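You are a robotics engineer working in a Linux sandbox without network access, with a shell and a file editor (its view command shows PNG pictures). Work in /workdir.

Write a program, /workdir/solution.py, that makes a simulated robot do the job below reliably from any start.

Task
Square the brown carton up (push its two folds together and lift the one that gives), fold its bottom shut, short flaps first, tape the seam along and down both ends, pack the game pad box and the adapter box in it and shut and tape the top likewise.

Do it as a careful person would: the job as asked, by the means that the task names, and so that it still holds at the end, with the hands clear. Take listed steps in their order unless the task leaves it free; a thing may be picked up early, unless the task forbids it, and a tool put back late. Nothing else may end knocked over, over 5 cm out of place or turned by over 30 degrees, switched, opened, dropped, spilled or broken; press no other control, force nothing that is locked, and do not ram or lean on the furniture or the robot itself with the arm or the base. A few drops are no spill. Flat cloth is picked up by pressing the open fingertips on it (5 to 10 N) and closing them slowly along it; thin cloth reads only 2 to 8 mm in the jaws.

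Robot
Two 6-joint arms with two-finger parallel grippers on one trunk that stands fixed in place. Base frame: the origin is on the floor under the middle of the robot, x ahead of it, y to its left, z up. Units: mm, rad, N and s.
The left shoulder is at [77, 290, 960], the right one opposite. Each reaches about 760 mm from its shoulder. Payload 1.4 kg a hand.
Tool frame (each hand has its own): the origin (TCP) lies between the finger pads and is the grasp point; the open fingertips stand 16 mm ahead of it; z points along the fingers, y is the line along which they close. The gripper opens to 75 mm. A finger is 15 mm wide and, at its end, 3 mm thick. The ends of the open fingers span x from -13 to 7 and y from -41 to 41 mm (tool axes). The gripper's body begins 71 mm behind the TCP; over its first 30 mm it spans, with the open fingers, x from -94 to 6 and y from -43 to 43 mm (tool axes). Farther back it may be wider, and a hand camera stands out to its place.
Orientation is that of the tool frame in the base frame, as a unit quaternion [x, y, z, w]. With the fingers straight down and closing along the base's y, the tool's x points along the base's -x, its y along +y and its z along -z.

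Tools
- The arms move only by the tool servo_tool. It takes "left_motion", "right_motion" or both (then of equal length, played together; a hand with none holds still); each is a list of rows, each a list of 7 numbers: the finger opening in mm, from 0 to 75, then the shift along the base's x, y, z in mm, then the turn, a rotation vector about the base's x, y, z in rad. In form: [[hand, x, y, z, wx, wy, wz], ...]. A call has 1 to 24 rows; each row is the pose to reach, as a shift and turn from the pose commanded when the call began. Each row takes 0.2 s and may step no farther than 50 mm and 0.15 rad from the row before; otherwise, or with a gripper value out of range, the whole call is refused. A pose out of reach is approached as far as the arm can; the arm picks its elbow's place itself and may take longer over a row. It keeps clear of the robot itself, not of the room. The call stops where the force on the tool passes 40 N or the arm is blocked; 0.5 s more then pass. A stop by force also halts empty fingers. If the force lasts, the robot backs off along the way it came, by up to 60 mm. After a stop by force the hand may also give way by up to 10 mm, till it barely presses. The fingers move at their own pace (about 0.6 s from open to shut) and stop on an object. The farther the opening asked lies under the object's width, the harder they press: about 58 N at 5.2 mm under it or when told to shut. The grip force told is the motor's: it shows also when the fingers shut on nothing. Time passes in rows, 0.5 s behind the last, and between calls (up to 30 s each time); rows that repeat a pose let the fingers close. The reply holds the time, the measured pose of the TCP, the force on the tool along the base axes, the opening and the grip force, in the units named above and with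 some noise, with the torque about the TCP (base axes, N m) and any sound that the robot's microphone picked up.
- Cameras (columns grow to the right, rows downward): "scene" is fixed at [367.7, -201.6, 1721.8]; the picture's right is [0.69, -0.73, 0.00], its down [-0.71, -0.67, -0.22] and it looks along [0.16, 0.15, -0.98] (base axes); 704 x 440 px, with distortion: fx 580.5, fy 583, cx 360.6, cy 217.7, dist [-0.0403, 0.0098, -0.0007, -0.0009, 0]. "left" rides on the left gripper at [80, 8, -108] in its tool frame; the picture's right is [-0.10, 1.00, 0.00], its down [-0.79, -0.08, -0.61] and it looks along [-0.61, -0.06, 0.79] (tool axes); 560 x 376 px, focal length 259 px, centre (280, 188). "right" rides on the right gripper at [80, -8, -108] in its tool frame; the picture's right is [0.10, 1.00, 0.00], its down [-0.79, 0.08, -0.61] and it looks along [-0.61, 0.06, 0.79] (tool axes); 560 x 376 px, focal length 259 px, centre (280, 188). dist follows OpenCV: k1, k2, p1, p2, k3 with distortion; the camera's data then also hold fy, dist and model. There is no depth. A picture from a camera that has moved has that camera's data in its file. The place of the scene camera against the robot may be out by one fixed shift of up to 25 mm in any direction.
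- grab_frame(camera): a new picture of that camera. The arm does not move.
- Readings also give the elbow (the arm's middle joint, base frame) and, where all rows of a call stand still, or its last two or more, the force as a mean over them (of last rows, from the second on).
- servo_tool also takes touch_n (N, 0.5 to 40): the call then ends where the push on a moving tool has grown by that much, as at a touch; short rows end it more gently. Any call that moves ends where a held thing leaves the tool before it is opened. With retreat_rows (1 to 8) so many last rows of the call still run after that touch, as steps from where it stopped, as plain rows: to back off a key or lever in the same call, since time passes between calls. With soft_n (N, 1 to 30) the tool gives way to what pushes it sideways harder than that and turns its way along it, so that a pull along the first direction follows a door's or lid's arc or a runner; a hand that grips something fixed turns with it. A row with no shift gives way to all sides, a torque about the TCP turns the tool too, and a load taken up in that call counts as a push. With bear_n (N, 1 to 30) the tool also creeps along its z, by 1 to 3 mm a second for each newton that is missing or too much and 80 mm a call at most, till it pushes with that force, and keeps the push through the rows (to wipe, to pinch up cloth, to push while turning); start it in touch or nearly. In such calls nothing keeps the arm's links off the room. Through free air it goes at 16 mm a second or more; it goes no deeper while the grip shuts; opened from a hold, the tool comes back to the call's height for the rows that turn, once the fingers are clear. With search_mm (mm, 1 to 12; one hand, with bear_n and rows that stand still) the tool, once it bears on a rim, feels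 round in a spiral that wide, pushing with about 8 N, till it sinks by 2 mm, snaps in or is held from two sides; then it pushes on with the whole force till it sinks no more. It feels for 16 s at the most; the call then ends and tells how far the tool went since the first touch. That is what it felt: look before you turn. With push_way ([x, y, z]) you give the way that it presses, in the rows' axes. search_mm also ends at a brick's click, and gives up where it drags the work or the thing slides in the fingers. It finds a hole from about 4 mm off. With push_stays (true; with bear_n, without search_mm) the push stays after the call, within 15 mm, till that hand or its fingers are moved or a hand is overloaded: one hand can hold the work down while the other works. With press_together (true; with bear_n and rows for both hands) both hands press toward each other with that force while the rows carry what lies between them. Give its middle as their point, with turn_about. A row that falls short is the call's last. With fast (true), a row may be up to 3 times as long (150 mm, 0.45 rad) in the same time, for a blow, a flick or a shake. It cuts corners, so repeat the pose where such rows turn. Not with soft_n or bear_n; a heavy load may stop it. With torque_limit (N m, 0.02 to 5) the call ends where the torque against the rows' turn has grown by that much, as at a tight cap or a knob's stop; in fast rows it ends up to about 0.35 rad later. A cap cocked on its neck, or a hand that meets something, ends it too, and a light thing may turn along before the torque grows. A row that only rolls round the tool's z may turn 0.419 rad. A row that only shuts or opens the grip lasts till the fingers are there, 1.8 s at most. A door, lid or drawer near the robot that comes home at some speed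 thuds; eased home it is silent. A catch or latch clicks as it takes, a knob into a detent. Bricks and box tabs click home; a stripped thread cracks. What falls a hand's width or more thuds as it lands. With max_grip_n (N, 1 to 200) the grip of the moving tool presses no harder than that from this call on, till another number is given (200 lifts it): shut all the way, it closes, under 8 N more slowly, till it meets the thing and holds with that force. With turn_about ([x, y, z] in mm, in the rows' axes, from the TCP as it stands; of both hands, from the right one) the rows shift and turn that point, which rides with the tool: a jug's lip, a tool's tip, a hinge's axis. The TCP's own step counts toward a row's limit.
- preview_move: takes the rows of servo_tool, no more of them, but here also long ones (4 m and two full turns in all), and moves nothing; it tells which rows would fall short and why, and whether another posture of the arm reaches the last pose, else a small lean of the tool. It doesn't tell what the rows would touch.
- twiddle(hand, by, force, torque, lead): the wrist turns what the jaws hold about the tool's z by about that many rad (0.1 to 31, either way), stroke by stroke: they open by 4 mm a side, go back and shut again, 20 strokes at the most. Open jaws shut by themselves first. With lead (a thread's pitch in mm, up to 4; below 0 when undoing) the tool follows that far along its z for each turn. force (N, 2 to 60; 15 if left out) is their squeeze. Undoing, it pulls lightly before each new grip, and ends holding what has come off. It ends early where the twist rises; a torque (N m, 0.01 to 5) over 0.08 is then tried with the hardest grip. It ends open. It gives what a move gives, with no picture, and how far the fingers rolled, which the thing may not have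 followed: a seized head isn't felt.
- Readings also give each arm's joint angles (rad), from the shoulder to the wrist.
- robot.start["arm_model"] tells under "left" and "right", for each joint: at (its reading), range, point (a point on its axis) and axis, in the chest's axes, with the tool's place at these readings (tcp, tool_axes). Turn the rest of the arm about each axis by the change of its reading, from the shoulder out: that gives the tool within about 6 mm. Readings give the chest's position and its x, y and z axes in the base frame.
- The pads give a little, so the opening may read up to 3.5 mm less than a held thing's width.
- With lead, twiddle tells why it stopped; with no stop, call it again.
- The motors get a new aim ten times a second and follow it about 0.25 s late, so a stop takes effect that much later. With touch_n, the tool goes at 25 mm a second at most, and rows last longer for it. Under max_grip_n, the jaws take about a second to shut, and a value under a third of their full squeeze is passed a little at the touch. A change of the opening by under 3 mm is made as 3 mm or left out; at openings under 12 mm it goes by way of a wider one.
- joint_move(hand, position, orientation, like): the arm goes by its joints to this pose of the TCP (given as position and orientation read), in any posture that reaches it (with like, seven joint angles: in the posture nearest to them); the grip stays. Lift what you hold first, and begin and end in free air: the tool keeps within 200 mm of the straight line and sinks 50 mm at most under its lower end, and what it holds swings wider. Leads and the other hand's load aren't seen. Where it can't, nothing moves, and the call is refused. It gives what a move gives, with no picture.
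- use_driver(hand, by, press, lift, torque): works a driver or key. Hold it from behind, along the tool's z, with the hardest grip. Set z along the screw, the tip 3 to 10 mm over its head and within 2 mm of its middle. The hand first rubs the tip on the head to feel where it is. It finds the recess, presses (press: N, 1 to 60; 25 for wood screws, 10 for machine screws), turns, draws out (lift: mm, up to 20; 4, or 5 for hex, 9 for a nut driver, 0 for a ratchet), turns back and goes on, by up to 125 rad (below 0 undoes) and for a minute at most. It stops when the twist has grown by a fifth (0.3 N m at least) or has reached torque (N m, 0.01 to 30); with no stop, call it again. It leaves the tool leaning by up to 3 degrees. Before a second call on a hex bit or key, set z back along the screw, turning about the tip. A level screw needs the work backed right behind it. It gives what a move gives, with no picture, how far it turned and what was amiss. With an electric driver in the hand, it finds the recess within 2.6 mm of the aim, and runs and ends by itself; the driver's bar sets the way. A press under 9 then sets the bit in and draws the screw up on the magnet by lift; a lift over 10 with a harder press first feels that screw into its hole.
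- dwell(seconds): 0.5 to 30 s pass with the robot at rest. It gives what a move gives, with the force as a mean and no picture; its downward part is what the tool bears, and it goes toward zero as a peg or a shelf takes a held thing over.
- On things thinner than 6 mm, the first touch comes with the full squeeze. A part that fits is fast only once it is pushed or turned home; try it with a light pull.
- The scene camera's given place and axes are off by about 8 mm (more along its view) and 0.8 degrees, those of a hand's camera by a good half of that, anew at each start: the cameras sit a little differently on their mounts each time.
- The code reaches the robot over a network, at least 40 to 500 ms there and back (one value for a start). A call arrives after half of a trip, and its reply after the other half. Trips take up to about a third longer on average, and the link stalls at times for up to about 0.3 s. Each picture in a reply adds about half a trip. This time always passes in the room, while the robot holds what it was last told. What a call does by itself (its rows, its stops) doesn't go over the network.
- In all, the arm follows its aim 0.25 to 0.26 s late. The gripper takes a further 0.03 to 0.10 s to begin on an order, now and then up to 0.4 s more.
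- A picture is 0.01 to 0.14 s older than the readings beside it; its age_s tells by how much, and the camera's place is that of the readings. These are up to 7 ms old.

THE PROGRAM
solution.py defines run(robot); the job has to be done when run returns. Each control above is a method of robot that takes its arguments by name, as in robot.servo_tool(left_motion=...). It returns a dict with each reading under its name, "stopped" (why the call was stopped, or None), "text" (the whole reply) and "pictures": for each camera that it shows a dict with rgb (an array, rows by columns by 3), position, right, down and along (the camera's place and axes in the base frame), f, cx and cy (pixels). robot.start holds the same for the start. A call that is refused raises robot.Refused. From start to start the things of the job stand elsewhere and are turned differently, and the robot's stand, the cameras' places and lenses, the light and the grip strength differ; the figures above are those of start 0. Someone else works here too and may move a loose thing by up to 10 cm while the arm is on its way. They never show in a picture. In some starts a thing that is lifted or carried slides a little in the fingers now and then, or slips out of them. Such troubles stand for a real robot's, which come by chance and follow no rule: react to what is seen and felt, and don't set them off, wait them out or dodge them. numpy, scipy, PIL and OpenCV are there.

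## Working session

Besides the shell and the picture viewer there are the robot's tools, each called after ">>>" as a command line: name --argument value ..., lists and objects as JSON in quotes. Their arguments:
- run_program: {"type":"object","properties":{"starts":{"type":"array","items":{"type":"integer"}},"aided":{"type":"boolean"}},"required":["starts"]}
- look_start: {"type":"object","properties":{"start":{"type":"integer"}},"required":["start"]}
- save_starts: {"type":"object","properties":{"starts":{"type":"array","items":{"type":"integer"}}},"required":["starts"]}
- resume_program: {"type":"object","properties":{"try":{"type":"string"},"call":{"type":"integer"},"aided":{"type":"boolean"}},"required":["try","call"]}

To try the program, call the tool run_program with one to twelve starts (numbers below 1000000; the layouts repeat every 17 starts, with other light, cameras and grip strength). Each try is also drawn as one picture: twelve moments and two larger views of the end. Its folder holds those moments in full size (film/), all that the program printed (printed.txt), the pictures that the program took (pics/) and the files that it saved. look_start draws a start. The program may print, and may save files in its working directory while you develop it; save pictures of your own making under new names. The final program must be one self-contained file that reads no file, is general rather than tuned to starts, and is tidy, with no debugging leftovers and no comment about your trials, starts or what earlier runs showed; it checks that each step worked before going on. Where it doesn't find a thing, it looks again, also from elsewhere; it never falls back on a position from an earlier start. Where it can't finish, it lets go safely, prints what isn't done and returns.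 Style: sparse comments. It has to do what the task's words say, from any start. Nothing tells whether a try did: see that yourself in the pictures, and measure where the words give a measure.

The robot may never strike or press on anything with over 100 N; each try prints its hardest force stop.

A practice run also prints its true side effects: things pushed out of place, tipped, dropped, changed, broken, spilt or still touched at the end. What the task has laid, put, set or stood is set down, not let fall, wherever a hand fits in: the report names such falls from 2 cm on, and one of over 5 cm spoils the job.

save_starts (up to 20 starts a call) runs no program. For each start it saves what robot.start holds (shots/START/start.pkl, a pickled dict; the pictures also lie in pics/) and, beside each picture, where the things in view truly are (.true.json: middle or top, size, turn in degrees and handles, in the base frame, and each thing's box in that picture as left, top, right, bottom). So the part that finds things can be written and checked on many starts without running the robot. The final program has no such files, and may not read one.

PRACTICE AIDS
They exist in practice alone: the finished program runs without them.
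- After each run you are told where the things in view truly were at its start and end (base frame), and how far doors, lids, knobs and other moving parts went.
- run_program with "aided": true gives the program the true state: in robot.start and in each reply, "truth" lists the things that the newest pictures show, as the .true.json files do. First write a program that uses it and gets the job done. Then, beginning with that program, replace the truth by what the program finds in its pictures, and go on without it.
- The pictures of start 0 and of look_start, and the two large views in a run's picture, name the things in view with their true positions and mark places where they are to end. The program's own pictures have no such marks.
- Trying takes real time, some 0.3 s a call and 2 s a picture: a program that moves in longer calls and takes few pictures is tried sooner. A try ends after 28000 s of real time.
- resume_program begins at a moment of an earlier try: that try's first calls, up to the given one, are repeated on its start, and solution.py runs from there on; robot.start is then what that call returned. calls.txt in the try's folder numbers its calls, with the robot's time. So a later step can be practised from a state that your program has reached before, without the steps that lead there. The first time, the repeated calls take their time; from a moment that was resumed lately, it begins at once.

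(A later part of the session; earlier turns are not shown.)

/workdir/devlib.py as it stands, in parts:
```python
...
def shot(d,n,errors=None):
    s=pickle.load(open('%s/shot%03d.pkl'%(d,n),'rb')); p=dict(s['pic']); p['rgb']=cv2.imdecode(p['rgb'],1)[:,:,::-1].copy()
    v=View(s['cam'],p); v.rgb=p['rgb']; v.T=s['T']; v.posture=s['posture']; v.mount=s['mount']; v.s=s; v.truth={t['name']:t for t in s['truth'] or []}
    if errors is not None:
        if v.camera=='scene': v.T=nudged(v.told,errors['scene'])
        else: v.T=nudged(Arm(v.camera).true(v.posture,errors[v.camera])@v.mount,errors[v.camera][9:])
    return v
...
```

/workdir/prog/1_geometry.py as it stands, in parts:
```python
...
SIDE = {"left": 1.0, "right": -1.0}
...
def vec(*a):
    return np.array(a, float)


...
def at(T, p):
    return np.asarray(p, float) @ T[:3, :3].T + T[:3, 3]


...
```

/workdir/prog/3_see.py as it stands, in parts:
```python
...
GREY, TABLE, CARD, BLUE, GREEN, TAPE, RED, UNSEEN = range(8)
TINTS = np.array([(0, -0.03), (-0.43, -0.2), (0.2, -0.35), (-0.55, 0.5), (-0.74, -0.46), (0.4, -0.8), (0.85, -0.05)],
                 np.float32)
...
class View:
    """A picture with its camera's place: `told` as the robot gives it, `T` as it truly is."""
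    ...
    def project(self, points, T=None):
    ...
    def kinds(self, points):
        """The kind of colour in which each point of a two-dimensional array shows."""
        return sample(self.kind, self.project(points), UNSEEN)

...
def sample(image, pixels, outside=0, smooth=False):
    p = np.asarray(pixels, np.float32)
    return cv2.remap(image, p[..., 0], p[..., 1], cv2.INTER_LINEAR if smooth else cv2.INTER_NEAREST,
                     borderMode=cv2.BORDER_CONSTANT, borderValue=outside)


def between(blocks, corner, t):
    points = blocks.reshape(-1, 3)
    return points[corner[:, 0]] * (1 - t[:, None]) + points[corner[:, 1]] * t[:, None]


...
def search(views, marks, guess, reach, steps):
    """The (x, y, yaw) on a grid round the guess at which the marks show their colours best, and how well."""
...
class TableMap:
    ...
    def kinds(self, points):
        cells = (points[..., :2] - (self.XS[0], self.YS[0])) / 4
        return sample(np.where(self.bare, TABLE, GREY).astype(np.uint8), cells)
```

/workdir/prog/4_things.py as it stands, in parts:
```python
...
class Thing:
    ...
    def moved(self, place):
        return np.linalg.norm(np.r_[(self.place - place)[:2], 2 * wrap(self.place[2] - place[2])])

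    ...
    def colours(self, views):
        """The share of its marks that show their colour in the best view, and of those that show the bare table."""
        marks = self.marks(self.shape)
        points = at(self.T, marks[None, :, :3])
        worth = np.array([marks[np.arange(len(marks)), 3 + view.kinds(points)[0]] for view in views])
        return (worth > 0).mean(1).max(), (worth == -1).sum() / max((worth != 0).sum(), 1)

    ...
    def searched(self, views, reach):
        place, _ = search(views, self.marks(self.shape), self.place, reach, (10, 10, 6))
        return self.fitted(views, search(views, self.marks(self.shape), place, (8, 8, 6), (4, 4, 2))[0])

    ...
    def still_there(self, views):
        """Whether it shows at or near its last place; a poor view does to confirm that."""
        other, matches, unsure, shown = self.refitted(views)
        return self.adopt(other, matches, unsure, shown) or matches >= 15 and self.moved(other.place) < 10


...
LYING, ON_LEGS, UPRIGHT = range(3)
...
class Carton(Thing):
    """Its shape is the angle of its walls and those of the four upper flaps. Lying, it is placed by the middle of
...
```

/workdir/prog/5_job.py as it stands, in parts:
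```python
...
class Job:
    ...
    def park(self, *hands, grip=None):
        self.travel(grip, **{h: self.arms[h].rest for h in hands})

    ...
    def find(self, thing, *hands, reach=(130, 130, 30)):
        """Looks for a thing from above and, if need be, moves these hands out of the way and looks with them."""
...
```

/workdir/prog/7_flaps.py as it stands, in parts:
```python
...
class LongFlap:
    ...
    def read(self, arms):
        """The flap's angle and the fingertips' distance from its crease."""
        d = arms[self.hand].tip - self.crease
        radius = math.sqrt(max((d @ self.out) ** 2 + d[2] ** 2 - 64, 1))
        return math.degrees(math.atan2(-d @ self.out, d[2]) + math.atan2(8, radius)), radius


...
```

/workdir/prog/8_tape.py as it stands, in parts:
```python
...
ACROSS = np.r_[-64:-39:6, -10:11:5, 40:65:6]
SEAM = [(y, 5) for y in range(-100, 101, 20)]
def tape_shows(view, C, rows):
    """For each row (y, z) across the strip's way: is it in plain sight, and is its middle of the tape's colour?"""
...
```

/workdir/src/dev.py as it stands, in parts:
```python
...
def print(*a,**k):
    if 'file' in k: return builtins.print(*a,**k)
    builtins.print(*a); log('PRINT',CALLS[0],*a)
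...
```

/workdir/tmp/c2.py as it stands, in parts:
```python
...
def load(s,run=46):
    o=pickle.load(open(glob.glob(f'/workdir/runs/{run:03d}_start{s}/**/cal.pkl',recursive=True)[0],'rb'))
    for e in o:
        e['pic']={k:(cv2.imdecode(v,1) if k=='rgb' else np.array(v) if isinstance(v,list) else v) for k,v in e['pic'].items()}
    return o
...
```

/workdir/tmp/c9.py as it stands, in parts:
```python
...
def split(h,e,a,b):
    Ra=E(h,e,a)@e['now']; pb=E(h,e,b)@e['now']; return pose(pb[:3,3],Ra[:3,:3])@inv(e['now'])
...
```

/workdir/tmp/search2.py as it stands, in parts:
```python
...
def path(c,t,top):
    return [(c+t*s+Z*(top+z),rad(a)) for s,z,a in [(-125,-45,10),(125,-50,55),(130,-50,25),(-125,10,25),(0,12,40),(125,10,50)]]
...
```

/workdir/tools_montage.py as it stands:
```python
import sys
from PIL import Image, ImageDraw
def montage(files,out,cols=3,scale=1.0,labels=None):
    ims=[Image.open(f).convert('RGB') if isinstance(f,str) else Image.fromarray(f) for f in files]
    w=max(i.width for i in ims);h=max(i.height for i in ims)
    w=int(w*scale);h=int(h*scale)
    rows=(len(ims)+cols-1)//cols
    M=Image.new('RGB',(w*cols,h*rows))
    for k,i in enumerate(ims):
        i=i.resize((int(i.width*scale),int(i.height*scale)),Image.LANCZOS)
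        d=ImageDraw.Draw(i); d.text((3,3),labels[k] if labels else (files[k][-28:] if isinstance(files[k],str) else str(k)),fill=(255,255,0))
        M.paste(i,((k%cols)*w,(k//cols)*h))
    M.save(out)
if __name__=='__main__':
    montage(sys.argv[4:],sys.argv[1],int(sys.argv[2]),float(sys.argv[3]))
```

View /workdir/w/a.png

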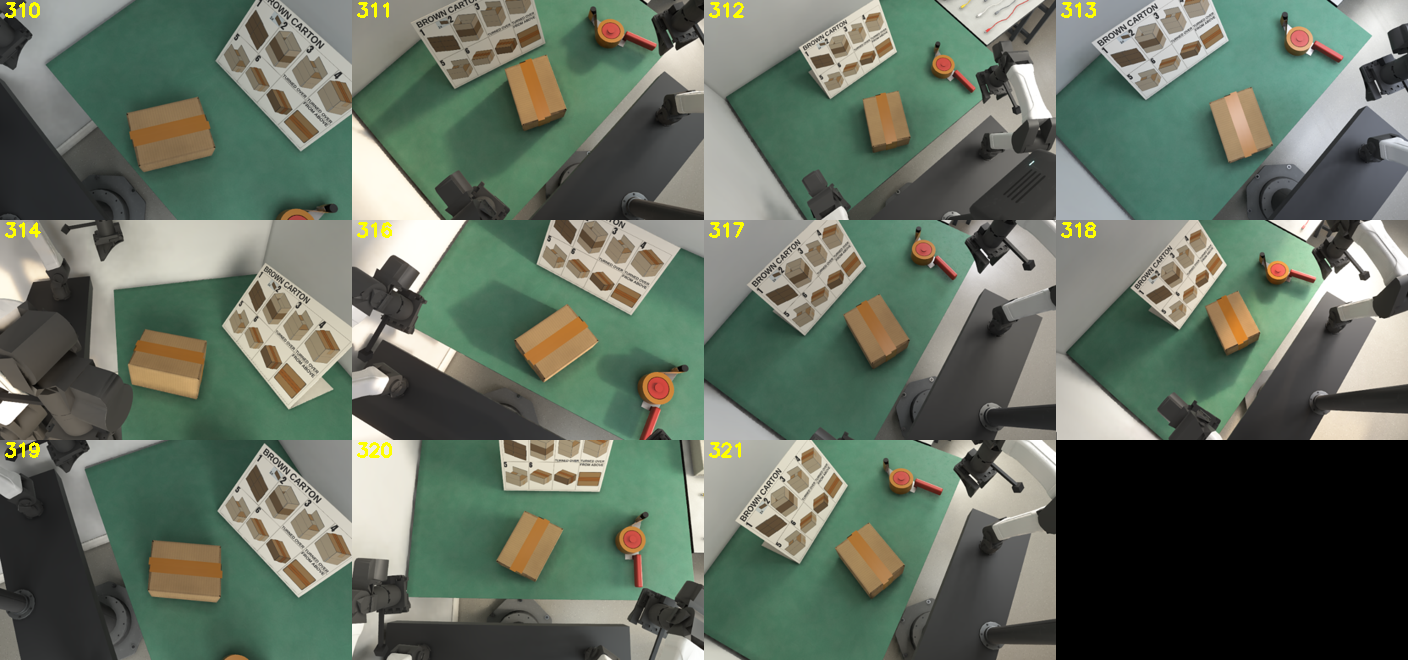

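```bash
cd /workdir && ls runs/070_start313/pics | grep png | tail -32 | tr '\n' ' '; grep -n dwell runs/070_start313/calls.txt | tail -5; ./p <<'E'
from PIL import Image
fs=sorted(glob.glob('runs/070_start313/pics/*.png'))[-30:-6]
ims=[]
for f in fs:
    im=np.array(Image.open(f).convert('RGB').resize((350,228))); cv2.putText(im,os.path.basename(f)[:-4],(4,16),0,0.55,(255,255,0),2); ims.append(im)
Image.fromarray(np.vstack([np.hstack(ims[k:k+4]) for k in range(0,24,4)])).save('w/a.png')
E
```

```text
408_scene.png 414_scene.png 417_scene.png 429_scene.png 443_scene.png 449_scene.png 450_right.png 453_right.png 459_scene.png 461_left.png 463_left.png 494_scene.png 495_scene.png 498_right.png 500_right.png 502_right.png 512_scene.png 513_scene.png 514_scene.png 515_scene.png 517_right.png 519_right.png 521_right.png 524_left.png 527_right.png 529_right.png 531_right.png 533_scene.png 535_scene.png 536_right.png 539_right.png 548_scene.png 180:180 401.0 s dwell
352:352 817.6 s dwell
361:361 845.2 s dwell
398:398 924.9 s dwell
476:476 1117.3 s dwell
```

View /workdir/w/a.png

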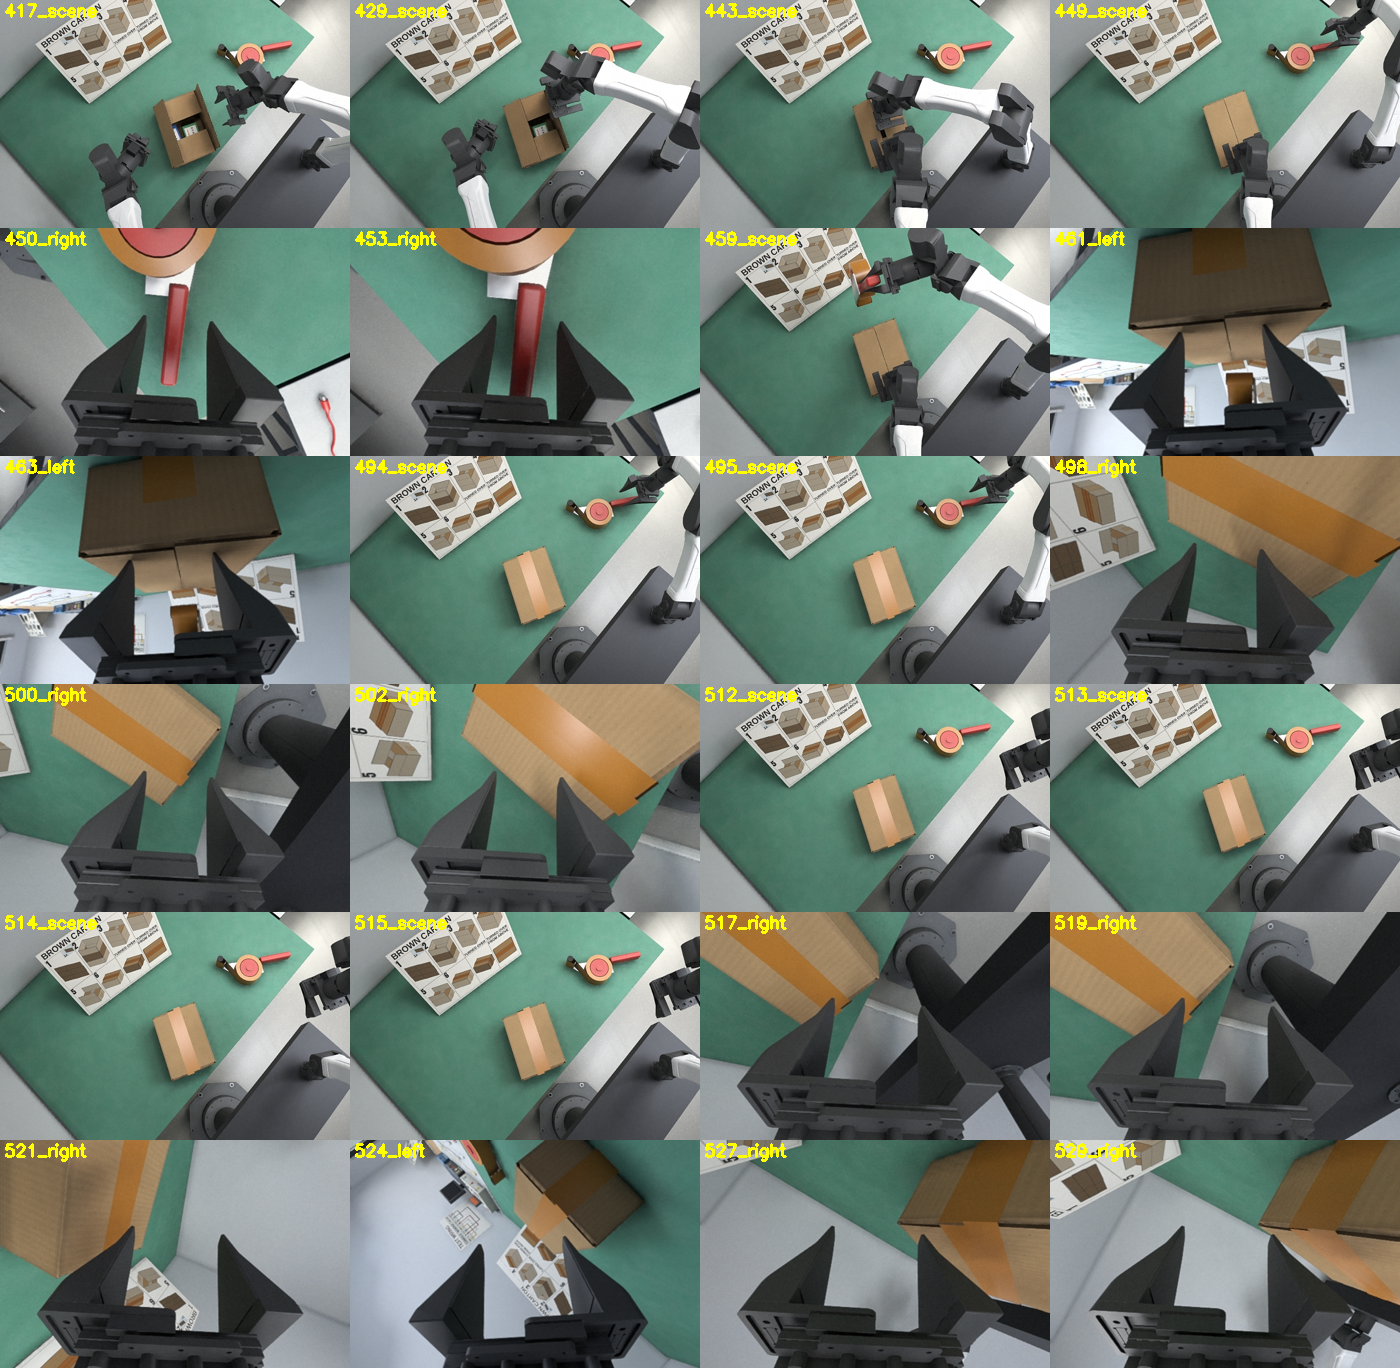

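```bash
cd /workdir && ./ed <<'E'
sub('3','''        self.kind = ((self.tint[:, :, None] - TINTS) ** 2).sum(-1).argmin(-1).astype(np.uint8)
''','''        self.kind = ((self.tint[:, :, None] - TINTS) ** 2).sum(-1).argmin(-1).astype(np.uint8)
        self.bare = cv2.erode((self.kind == TABLE).astype(np.uint8), np.ones((3, 3), np.uint8))
''')
sub('4','''        return (worth > 0).mean(1).max(), (worth == -1).sum() / max((worth != 0).sum(), 1)
''','''        bare = sum(int(sample(view.bare, view.project(points)).sum()) for view in views)
        return (worth > 0).mean(1).max(), bare / max((worth != 0).sum(), 1)
''','''colours(views)[1] < 0.07''','''colours(views)[1] < 0.045''','''(2, 2, 3), 0.25, 0.33,''','''(2, 2, 3), 0.25, 0.3,''','''(3.5, 4.5, 2), 0.12, 0.1,''','''(3.5, 4.5, 2), 0.12, 0.085,''')
sub('5','''        first, hidden = thing.place, False
''','''        first, allowed = thing.place, 0
''','''            if not (thing.still_there(views) or hidden and thing.colours(views)[1] < thing.STRAY):
                self.park(*poses)
                self.find(thing, *poses)
                hidden = thing.moved(before) < 15
''','''            _, bare = thing.colours(views)
            if not (thing.still_there(views) or bare < allowed):
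                self.park(*poses)
                self.find(thing, *poses)
                allowed = max(thing.STRAY, bare + 0.04) if thing.moved(before) < 15 else 0
''')
E
cat > w/glare.py <<'E'
from devlib import *
import re, devlib, json
from PIL import Image
def log(*a): pass
devlib.log=log
def feats(view,C,rows):
    points = at(C, [[(x, y, z) for x in ACROSS] for y, z in rows]); px=view.project(points)
    tint = sample(view.tint, px, smooth=True); light=np.log(sample(view.light,px,1,smooth=True))
    orange = np.median((tint[..., 0] - tint[..., 1]).reshape(len(rows), 3, -1), -1)
    blue=np.median((light+tint[...,1]).reshape(len(rows),3,-1),-1)
    red=np.median((light+tint[...,0]).reshape(len(rows),3,-1),-1)
    seen = np.isin(view.kinds(points), (CARD, TAPE)).mean(1) > 0.9
    f=lambda a:a[:,1]-a[:,::2].max(1)
    return np.c_[seen,f(orange),f(red),f(blue)]
out=[]
for d in sorted(glob.glob('runs/06[2-8]_*')):
    if not os.path.exists(d+'/log.txt'): continue
    L=open(d+'/log.txt').read().split('\n'); n=None
    for k,l in enumerate(L):
        m=re.match(r'  #(\d+) ',l)
        if m: n=int(m[1])
        if l.startswith('   tape scene') or (l.startswith('   confirm tape gun') and any(x.startswith('straddle') for x in L[k-9:k])):
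            v=shot(d,n); c=Carton((0,0,0)); vars(c).update(v.s['state']['carton'])
            if l.startswith('   confirm') and c.taped: continue
            out.append((d[5:],n,l.startswith('   tape'),feats(v,c.mouth,SEAM)))
pickle.dump(out,open('w/glare.pkl','wb'))
for t in (True,False):
    F=np.vstack([o[3] for o in out if o[2]==t]); F=F[F[:,0]>0]
    print('taped',t,sum(o[2]==t for o in out),len(F))
    if t: F=F[F[:,1]<0.14]; print(' not orange',len(F))
    for j,nm in ((1,'orange'),(2,'red'),(3,'blue')): print('  ',nm,np.percentile(F[:,j],[0,1,5,25,50,75,95,99,100]).round(2))
for o in out:
    if o[2] and ((o[3][:,0]>0)&(o[3][:,1]<0.14)).sum()>1: print(o[0],o[1],'\n',(100*o[3].T).astype(int))
p=json.load(open('runs/070_start313/pics/495_scene.json')); p['rgb']=np.array(Image.open('runs/070_start313/pics/495_scene.png').convert('RGB')); v=View('scene',p)
c=Carton((454,-80,62)); c.stance=UPRIGHT; c.shape=vec(92,90,90,90,90); c.doubt=vec(1,1,1,1,1)
c=c.searched([v],(60,60,12))[0]; print(c.place,'\n',(100*feats(v,c.mouth,SEAM).T).astype(int))
E
PYTHONPATH=/workdir:$PYTHONPATH python3 w/glare.py
```

```text
taped True 107 1137
 not orange 122
   orange [-0.11 -0.1  -0.08 -0.01  0.05  0.09  0.13  0.14  0.14]
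   red [-0.05 -0.01  0.11  0.13  0.14  0.17  0.21  0.23  0.24]
   blue [-0.07 -0.05 -0.03  0.02  0.08  0.16  0.27  0.32  0.33]
taped False 108 780
   orange [-0.23 -0.09 -0.04 -0.03 -0.02 -0.01 -0.    0.01  0.03]
   red [-0.3  -0.22 -0.11 -0.05 -0.03 -0.01  0.01  0.02  0.07]
   blue [-0.27 -0.15 -0.1  -0.05 -0.02  0.    0.03  0.05  0.09]
062_start65 59 
 [[100 100 100 100 100 100 100 100 100 100 100]
 [ 37  28  20  10   2  -3  -8 -10  -9  -8   0]
 [  5   5   7   9  11  18  20  22  21  19  19]
 [-35 -23 -14  -3   6  20  26  32  30  26  19]]
062_start65 108 
 [[100 100 100 100 100 100 100 100 100 100 100]
 [ 31  23  15   8   0  -5  -8 -10  -9  -6   0]
 [  7   9  12  15  16  19  21  21  23  20  19]
 [-23 -14  -2   7  15  24  30  31  33  26  16]]
063_start103 75 
 [[100 100 100 100 100 100 100 100 100 100 100]
 [  6   0  -3  -3  -1   4  10  15  20  22  26]
 [ 15  15  17  16  13  15  12  12   9   7   9]
 [  7  14  20  18  12   9   1  -3 -10 -16 -16]]
063_start103 89 
 [[100 100 100 100 100 100 100 100 100 100 100]
 [  7   1  -1  -1   0   5   9  15  18  21  25]
 [ 11  13  14  15  13  14  11  10   8   8  10]
 [  2  10  14  15  10   8   1  -5 -10 -14 -15]]
063_start103 223 
 [[100 100 100 100 100 100 100 100 100 100 100]
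 [  1  -1  -2  -2   0   4  11  15  18  24   1]
 [ 15  17  18  18  15  12  12   8   9   9   0]
 [ 11  17  19  20  14   7   0  -7  -9 -14   0]]
063_start103 236 
 [[100 100 100 100 100 100 100 100 100 100 100]
 [  2   0  -2  -2   2   5  11  15  18  24  29]
 [ 15  16  16  17  15  13  12   9   9   9  10]
 [  9  16  17  19  12   8   1  -6  -9 -14 -20]]
063_start103 245 
 [[100 100 100 100 100 100 100 100 100 100 100]
 [  2  -1  -2  -1   0   5  10  15  18  24  28]
 [ 16  17  17  17  14  12  11   8   9   9  11]
 [ 10  19  20  19  13   7   0  -7  -9 -15 -17]]
064_start111 66 
 [[100 100 100 100 100 100 100 100 100 100 100]
 [ 47  40  32  25  19  16   8  10   9  11  19]
 [  3   4   4   5   6  11   9  12  12  10  10]
 [-47 -37 -30 -22 -18  -6  -1   0   2  -2  -6]]
064_start117 67 
 [[100 100 100 100 100 100 100 100 100 100 100]
 [ 49  44  39  33  27  20  13   7   1  -2  -6]
 [  5   2   3   3   5   9  11  15  16  18  21]
 [-49 -42 -35 -32 -23 -12  -4   6  14  20  25]]
064_start117 84 
 [[100 100 100 100 100 100 100 100 100 100 100]
 [ 48  45  40  34  28  21  14   8   3  -1  -5]
 [  4   3   3   2   4   9  10  14  15  18  20]
 [-49 -42 -38 -32 -24 -13  -5   5  12  18  24]]
064_start117 102 
 [[100 100 100 100 100 100 100 100 100 100 100]
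 [ 50  44  40  34  27  21  14   8   3   0  -5]
 [  3   2   3   3   5   9  10  14  14  17  19]
 [-49 -43 -38 -33 -23 -12  -5   5  11  18  23]]
064_start117 119 
 [[100 100 100 100 100 100 100 100 100 100 100]
 [ 50  44  40  34  29  21  14   9   3  -1  -5]
 [  4   2   3   3   6  10  10  14  15  17  20]
 [-50 -42 -37 -31 -24 -13  -5   4  11  19  23]]
065_start130 68 
 [[100 100 100 100 100 100 100 100 100 100 100]
 [ 67  63  60  53  43  27  17  17   6   0   5]
 [  0   1   6   8   0  -9  -4  10   0  -4   7]
 [-69 -63 -54 -46 -42 -36 -22  -9  -6  -4   3]]
065_start130 76 
 [[100 100 100 100 100 100 100 100 100 100 100]
 [ 66  64  61  56  46  43  34  27  18  12  13]
 [  1   1   1   2   2   5   6   7   9  13  22]
 [-69 -65 -61 -55 -48 -37 -29 -20  -9   0   7]]
065_start130 125 
 [[100 100 100 100 100 100 100 100 100 100 100]
 [ 65  52  47  42  33  25  27  26  19  13  13]
 [  2  -9   2   8  -1  -8   2   9  11  11  11]
 [-63 -60 -45 -35 -34 -32 -24 -16  -7  -4  -2]]
065_start133 61 
 [[100 100 100 100 100 100 100 100 100 100 100]
 [ 52  46  42  36  29  22  14   7   4   3   4]
 [  4   1   2   2   4   8   9  12  12  13  15]
 [-51 -46 -40 -36 -26 -14  -6   5   7   9  11]]
065_start133 134 
 [[100 100 100 100 100 100 100 100 100 100 100]
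 [ 47  44  38  32  25  17  13   6   3   3   6]
 [  5   3   5   7   9  10  12  12  16  14  14]
 [-44 -40 -33 -24 -17  -9  -1   4  12  10   4]]
068_start303 68 
 [[100 100 100 100 100 100 100 100 100 100 100]
 [ 58  56  53  47  40  34  25  20  12   8   6]
 [  3   2   2   4   4   7   8  10  11  12  17]
 [-57 -55 -52 -44 -38 -28 -19 -11  -1   2  10]]
068_start303 80 
 [[100 100 100 100 100 100 100 100 100 100 100]
 [ 60  55  53  49  41  34  28  22  12   8   5]
 [  3   2   2   3   4   8   9  12  10  13  18]
 [-58 -53 -51 -46 -38 -27 -20 -11   0   3  10]]
068_start303 94 
 [[100 100 100 100 100 100 100 100 100 100 100]
 [ 60  56  52  46  40  34  25  21  13   6   6]
 [  3   1   2   3   4   6   8  10  11  12  17]
 [-59 -54 -51 -43 -39 -30 -20 -11  -2   3   9]]
068_start303 143 
 [[100 100 100 100 100 100 100 100 100 100 100]
 [ 52  52  47  41  35  26  22  16  10   8   7]
 [  0   2   6   7   6   8  11  11  14  15  16]
 [-51 -49 -41 -34 -28 -18 -10  -5   3   6   8]]
068_start305 75 
 [[100 100 100 100 100 100 100 100 100 100 100]
 [ 53  47  42  35  24  20  15  10   9  11  18]
 [  1   2   2   5   5   7  10  11  12  11   9]
 [-55 -47 -41 -30 -22 -14  -3   0   2  -1  -9]]
068_start306 73 
 [[100 100 100 100 100 100 100 100 100 100 100]
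 [ 20  13   6   1   0   2   7  14  24  30  39]
 [  8  10  11  13  12  14  12  10   6   5   7]
 [-14  -2   3   8   8   9   3  -5 -18 -26 -32]]
068_start306 124 
 [[100 100 100 100 100 100 100 100 100 100 100]
 [ 17  11   6   4   3   5  10  17  24  34  42]
 [ 11  13  13  14  14  12  13  10   8   9   7]
 [ -8   1   6  10  10   5   1  -9 -18 -25 -37]]
068_start309 76 
 [[100 100 100 100 100 100 100 100 100 100 100]
 [ 57  53  52  45  40  33  27  20  14  11   9]
 [  3   3   3   3   3   7   8   9  10  12  14]
 [-58 -51 -49 -43 -39 -28 -19 -13  -3   0   4]]
068_start309 142 
 [[100 100 100 100 100 100 100 100 100 100 100]
 [ 54  53  47  41  37  30  25  17  13  12  13]
 [  5   3   5   5   5   7   8   7  10  12  13]
 [-52 -51 -42 -35 -34 -24 -16 -12  -2   0   0]]
[459.42218049 -81.26471673  62.18786839] 
 [[100 100 100 100 100 100 100 100 100 100 100]
 [  4  -2  -7 -10 -11 -10  -7  -2   5  15  23]
 [ 13  15  20  22  24  24  22  17  16  12   9]
 [  9  18  27  32  35  34  29  19  11  -3 -16]]
```

```bash
cd /workdir && grep -h "   tape \(left\|right\) (\(-\)\?113" runs/06[2-9]_*/log.txt | awk '{gsub(/[\[\]]/," "); n=NF; ok=0; for(i=n-3;i<=n;i++) if($i>-99 && $i<20) ok=1; if(ok) print}' | head -60; grep -c "tape is missing" runs/06[2-9]_*/printed.txt | grep -v ":0"; grep -h "tape is missing" runs/06[2-9]_*/printed.txt; ./p <<'E'
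o=pickle.load(open('w/glare.pkl','rb'))
for t in (True,False):
    F=np.vstack([x[3] for x in o if x[2]==t]); F=F[F[:,0]>0]; m=F[:,1]+np.maximum(F[:,2],0)
    print(t,np.percentile(m,[0,0.5,1,2,5,50,95,99,99.5,100]).round(2),(m>0.11).mean())
E
```

```text
   tape left (113.0, -18)  32 26 20 17 
   tape left (113.0, -18)  10 11 13 16 
   tape left (113.0, -18)   0  0  0 -1 
   tape left (113.0, -18)  -1  0  0  0 
   tape left (113.0, -18)   0  0 -1  0 
   tape left (113.0, -18)  -1 -2  0  0 
   tape left (113.0, -18)  -1  0  0  0 
   tape left (113.0, -18)  -1 -2  0  0 
   tape left (113.0, -18)  0 0 0 0 
   tape left (113.0, -18)   0  0  0 -1 
   tape left (113.0, -18)  0 0 0 0 
   tape left (113.0, -18)  -1  0  0 -1 
   tape right (-113.0, -18)  23  1 40 40 
   tape right (-113.0, -18)  -8 55 51 48 
   tape left (113.0, -18)  -1  0  0  0 
   tape left (113.0, -18)  -2  0  2 -1 
   tape left (113.0, -18)  -2 -2  0  0 
   tape left (113.0, -18)  -1 -1 -3  0 
   tape left (113.0, -18)   0  1  0 -2 
   tape left (113.0, -18)  -1  0 -2 -2 
   tape right (-113.0, -18)  -1  0  0  0 
   tape right (-113.0, -18)    0   0   0 -99 
   tape right (-113.0, -18)   0  0  0 -1 
runs/063_start103/printed.txt:1
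runs/065_start124/printed.txt:1
runs/065_start130/printed.txt:1
runs/068_start300/printed.txt:1
runs/068_start303/printed.txt:1
Trying to seal2: tape is missing on the seam.
Trying to seal: tape is missing on the right end.
Trying to seal: tape is missing on the seam.
Trying to seal: tape is missing on the left end.
Trying to seal: tape is missing on the right end.
True [0.   0.12 0.13 0.14 0.18 0.55 0.73 0.78 0.78 0.83] 0.9973614775725593
False [-0.23 -0.14 -0.09 -0.07 -0.04 -0.02  0.    0.02  0.03  0.07] 0.0
```

```bash
cd /workdir && ./ed <<'E'
between('8','def tape_shows','def bare_part','''def tape_shows(view, C, rows):
    """For each row (y, z) across the strip's way: is it in plain sight, and is its middle more orange or shinier?"""
    points = at(C, [[(x, y, z) for x in ACROSS] for y, z in rows])

    def excess(image):
        bands = np.median(sample(image, view.project(points), smooth=True).reshape(len(rows), 3, -1), -1)
        return bands[:, 1] - bands[:, ::2].max(1)

    orange = excess(view.tint[..., 0] - view.tint[..., 1])
    shine = np.maximum(excess(view.tint[..., 0] + np.log(view.light)), 0)
    seen = np.isin(view.kinds(points), (CARD, TAPE)).mean(1) > 0.9
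    log('   tape', view.camera, rows[0], np.where(seen, 100 * (orange + shine), -99).astype(int))
    return np.array([seen, seen & (orange + shine > 0.11)])


''')
E
./p <<'E'
import re
for d in ('runs/068_start300','runs/068_start303','runs/065_start124'):
    L=open(d+'/log.txt').read().split('\n'); n=None
    for k,l in enumerate(L):
        m=re.match(r'  #(\d+) ',l)
        if m: n=int(m[1]); j=0
        if re.match(r"   locate carton \['(left|right)'\]",l):
            j+=1
            if L[k+1].startswith('   tape') and '113' in L[k+1] and min(map(int,re.findall(r'-?\d+',L[k+1].split('[')[1])))<20:
                v=shot(d,n+j); c=Carton((0,0,0)); vars(c).update(v.s['state']['carton'])
                c.place=np.array(re.search(r"\] \[(.*?)\]",l)[1].split(),float)[:3]
                print(d,n+j,v.camera,L[k+1]); tape_shows(v,c.mouth,[(113*SIDE[v.camera],z) for z in (-18,-24,-30,-36)])
E
./fin && ./mk back && ./dr square back 7 2>&1 | tail -3; cat D F
```

```text
runs/068_start300 73 left    tape left (113.0, -18) [-1  0  0  0]
   tape left (113.0, -18) [ 0 -2  0 -2]
runs/068_start300 74 left    tape left (113.0, -18) [-2  0  2 -1]
   tape left (113.0, -18) [-1  0  1 -1]
runs/068_start300 75 left    tape left (113.0, -18) [-2 -2  0  0]
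   tape left (113.0, -18) [ 0 -2  0  0]
runs/068_start300 83 left    tape left (113.0, -18) [-1 -1 -3  0]
   tape left (113.0, -18) [-1 -1 -2  0]
runs/068_start300 84 left    tape left (113.0, -18) [ 0  1  0 -2]
   tape left (113.0, -18) [0 0 0 0]
runs/068_start300 85 left    tape left (113.0, -18) [-1  0 -2 -2]
   tape left (113.0, -18) [ 0  1 -1 -1]
runs/068_start303 71 right    tape right (-113.0, -18) [-99 -99 -99 -99]
   tape right (-113.0, -18) [-99 -99 -99 -99]
runs/068_start303 72 right    tape right (-113.0, -18) [-1  0  0  0]
   tape right (-113.0, -18) [0 0 0 0]
runs/068_start303 73 right    tape right (-113.0, -18) [  0   0   0 -99]
   tape right (-113.0, -18) [  0   1   1 -99]
runs/068_start303 83 right    tape right (-113.0, -18) [-99 -99 -99 -99]
   tape right (-113.0, -18) [-99 -99 -99 -99]
runs/068_start303 84 right    tape right (-113.0, -18) [-99 -99 -99 -99]
   tape right (-113.0, -18) [-99 -99 -99 -99]
runs/068_start303 85 right    tape right (-113.0, -18) [ 0  0  0 -1]
   tape right (-113.0, -18) [0 0 0 0]
runs/068_start303 97 right    tape right (-113.0, -18) [ 59  57 -99 -99]
   tape right (-113.0, -18) [ 61  61 -99 -99]
runs/068_start303 147 right    tape right (-113.0, -18) [-99 -99 -99 -99]
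   tape right (-113.0, -18) [-99 -99 -99 -99]
runs/068_start303 148 right    tape right (-113.0, -18) [-99 -99 -99 -99]
   tape right (-113.0, -18) [-99 -99 -99 -99]
unused arg merit views
unused arg parts shape
unused arg marks shape
unused arg parts shape
unused arg marks shape
unused arg merit shown
unused arg cost side
2172 lines
# 7 t=724 calls=308 == square|!! game pad box 9 left -0.36|!! game pad box 10 left 1.55|== seal|!! arms 98 33.11 ['seal', 'fold_near_flap']|== seal2|!! arms 254 34.31 ['seal', 'fold_near_flap']
#!/bin/bash
# D RUN [START]: drops, where the thing landed, and what followed
cd /workdir; ./p <<EE
import re
for d in sorted(glob.glob('runs/%03d_*$2'%$1)):
    L=open(d+'/log.txt').read().splitlines(); S=[pickle.load(open(f,'rb')) for f in sorted(glob.glob(d+'/shot*.pkl'))]
    st=S[-1]['state']; print('##',d[14:],'edge',st['job']['edge'],[l for l in L if l.startswith('== ')][-1]); step=''; last=''
    for l in L:
        if l.startswith('== '): step=l.split()[1]
        if l.startswith('INJECT') or ('left the tool' in l and 'TEXT' in l):
            c=int(l.split()[1]); name={'pad':'game pad box','adapter':'adapter box'}.get(step,'red tape gun')
            t=next((t for s in S if s['call']>c for t in s['truth'] or [] if t['name']==name),None)
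            print('  ',step,'DROP' if l[0]=='I' else 'SLIP',c,re.sub(r"[' ]",'',l[l.find('['):l.find(']')+1])[:60] if l[0]=='I' else '',re.sub(r'\.\d*','',l[l.rfind('['):]) if l[0]=='I' else '','->',t and ([int(x) for x in t['centre']],int(t['yaw']),t.get('tilt')))
        elif l.startswith('FAILED'):
            m=' < '.join(re.findall(r'(\w+):',l)[:6])
            if 'drop' not in last and 'left the tool' not in last and last!=prev: print('      ',l.split()[2],last[:60],'|',m)
        elif l.startswith('PRINT'): prev=last; last=l.split(': ',1)[-1]
        elif l.strip().startswith(('haul','flip')): print('      ',re.sub(r' +',' ',l.strip())[:130])
EE
#!/bin/bash
# F RUN [START]: where each start ended, with the lines before a failure
for d in /workdir/runs/$(printf %03d $1)_*${2}; do echo "## $(basename $d) $(grep '^== ' $d/log.txt | tail -1)"; grep -B${B:-4} -A9 FAILED $d/log.txt | grep -v -E "^    [~^ ]+$|^  File|^$|try: return _play|^    raise " | sed 's/[~^]\{4,\}//g' | cut -c1-${W:-190}; done
```

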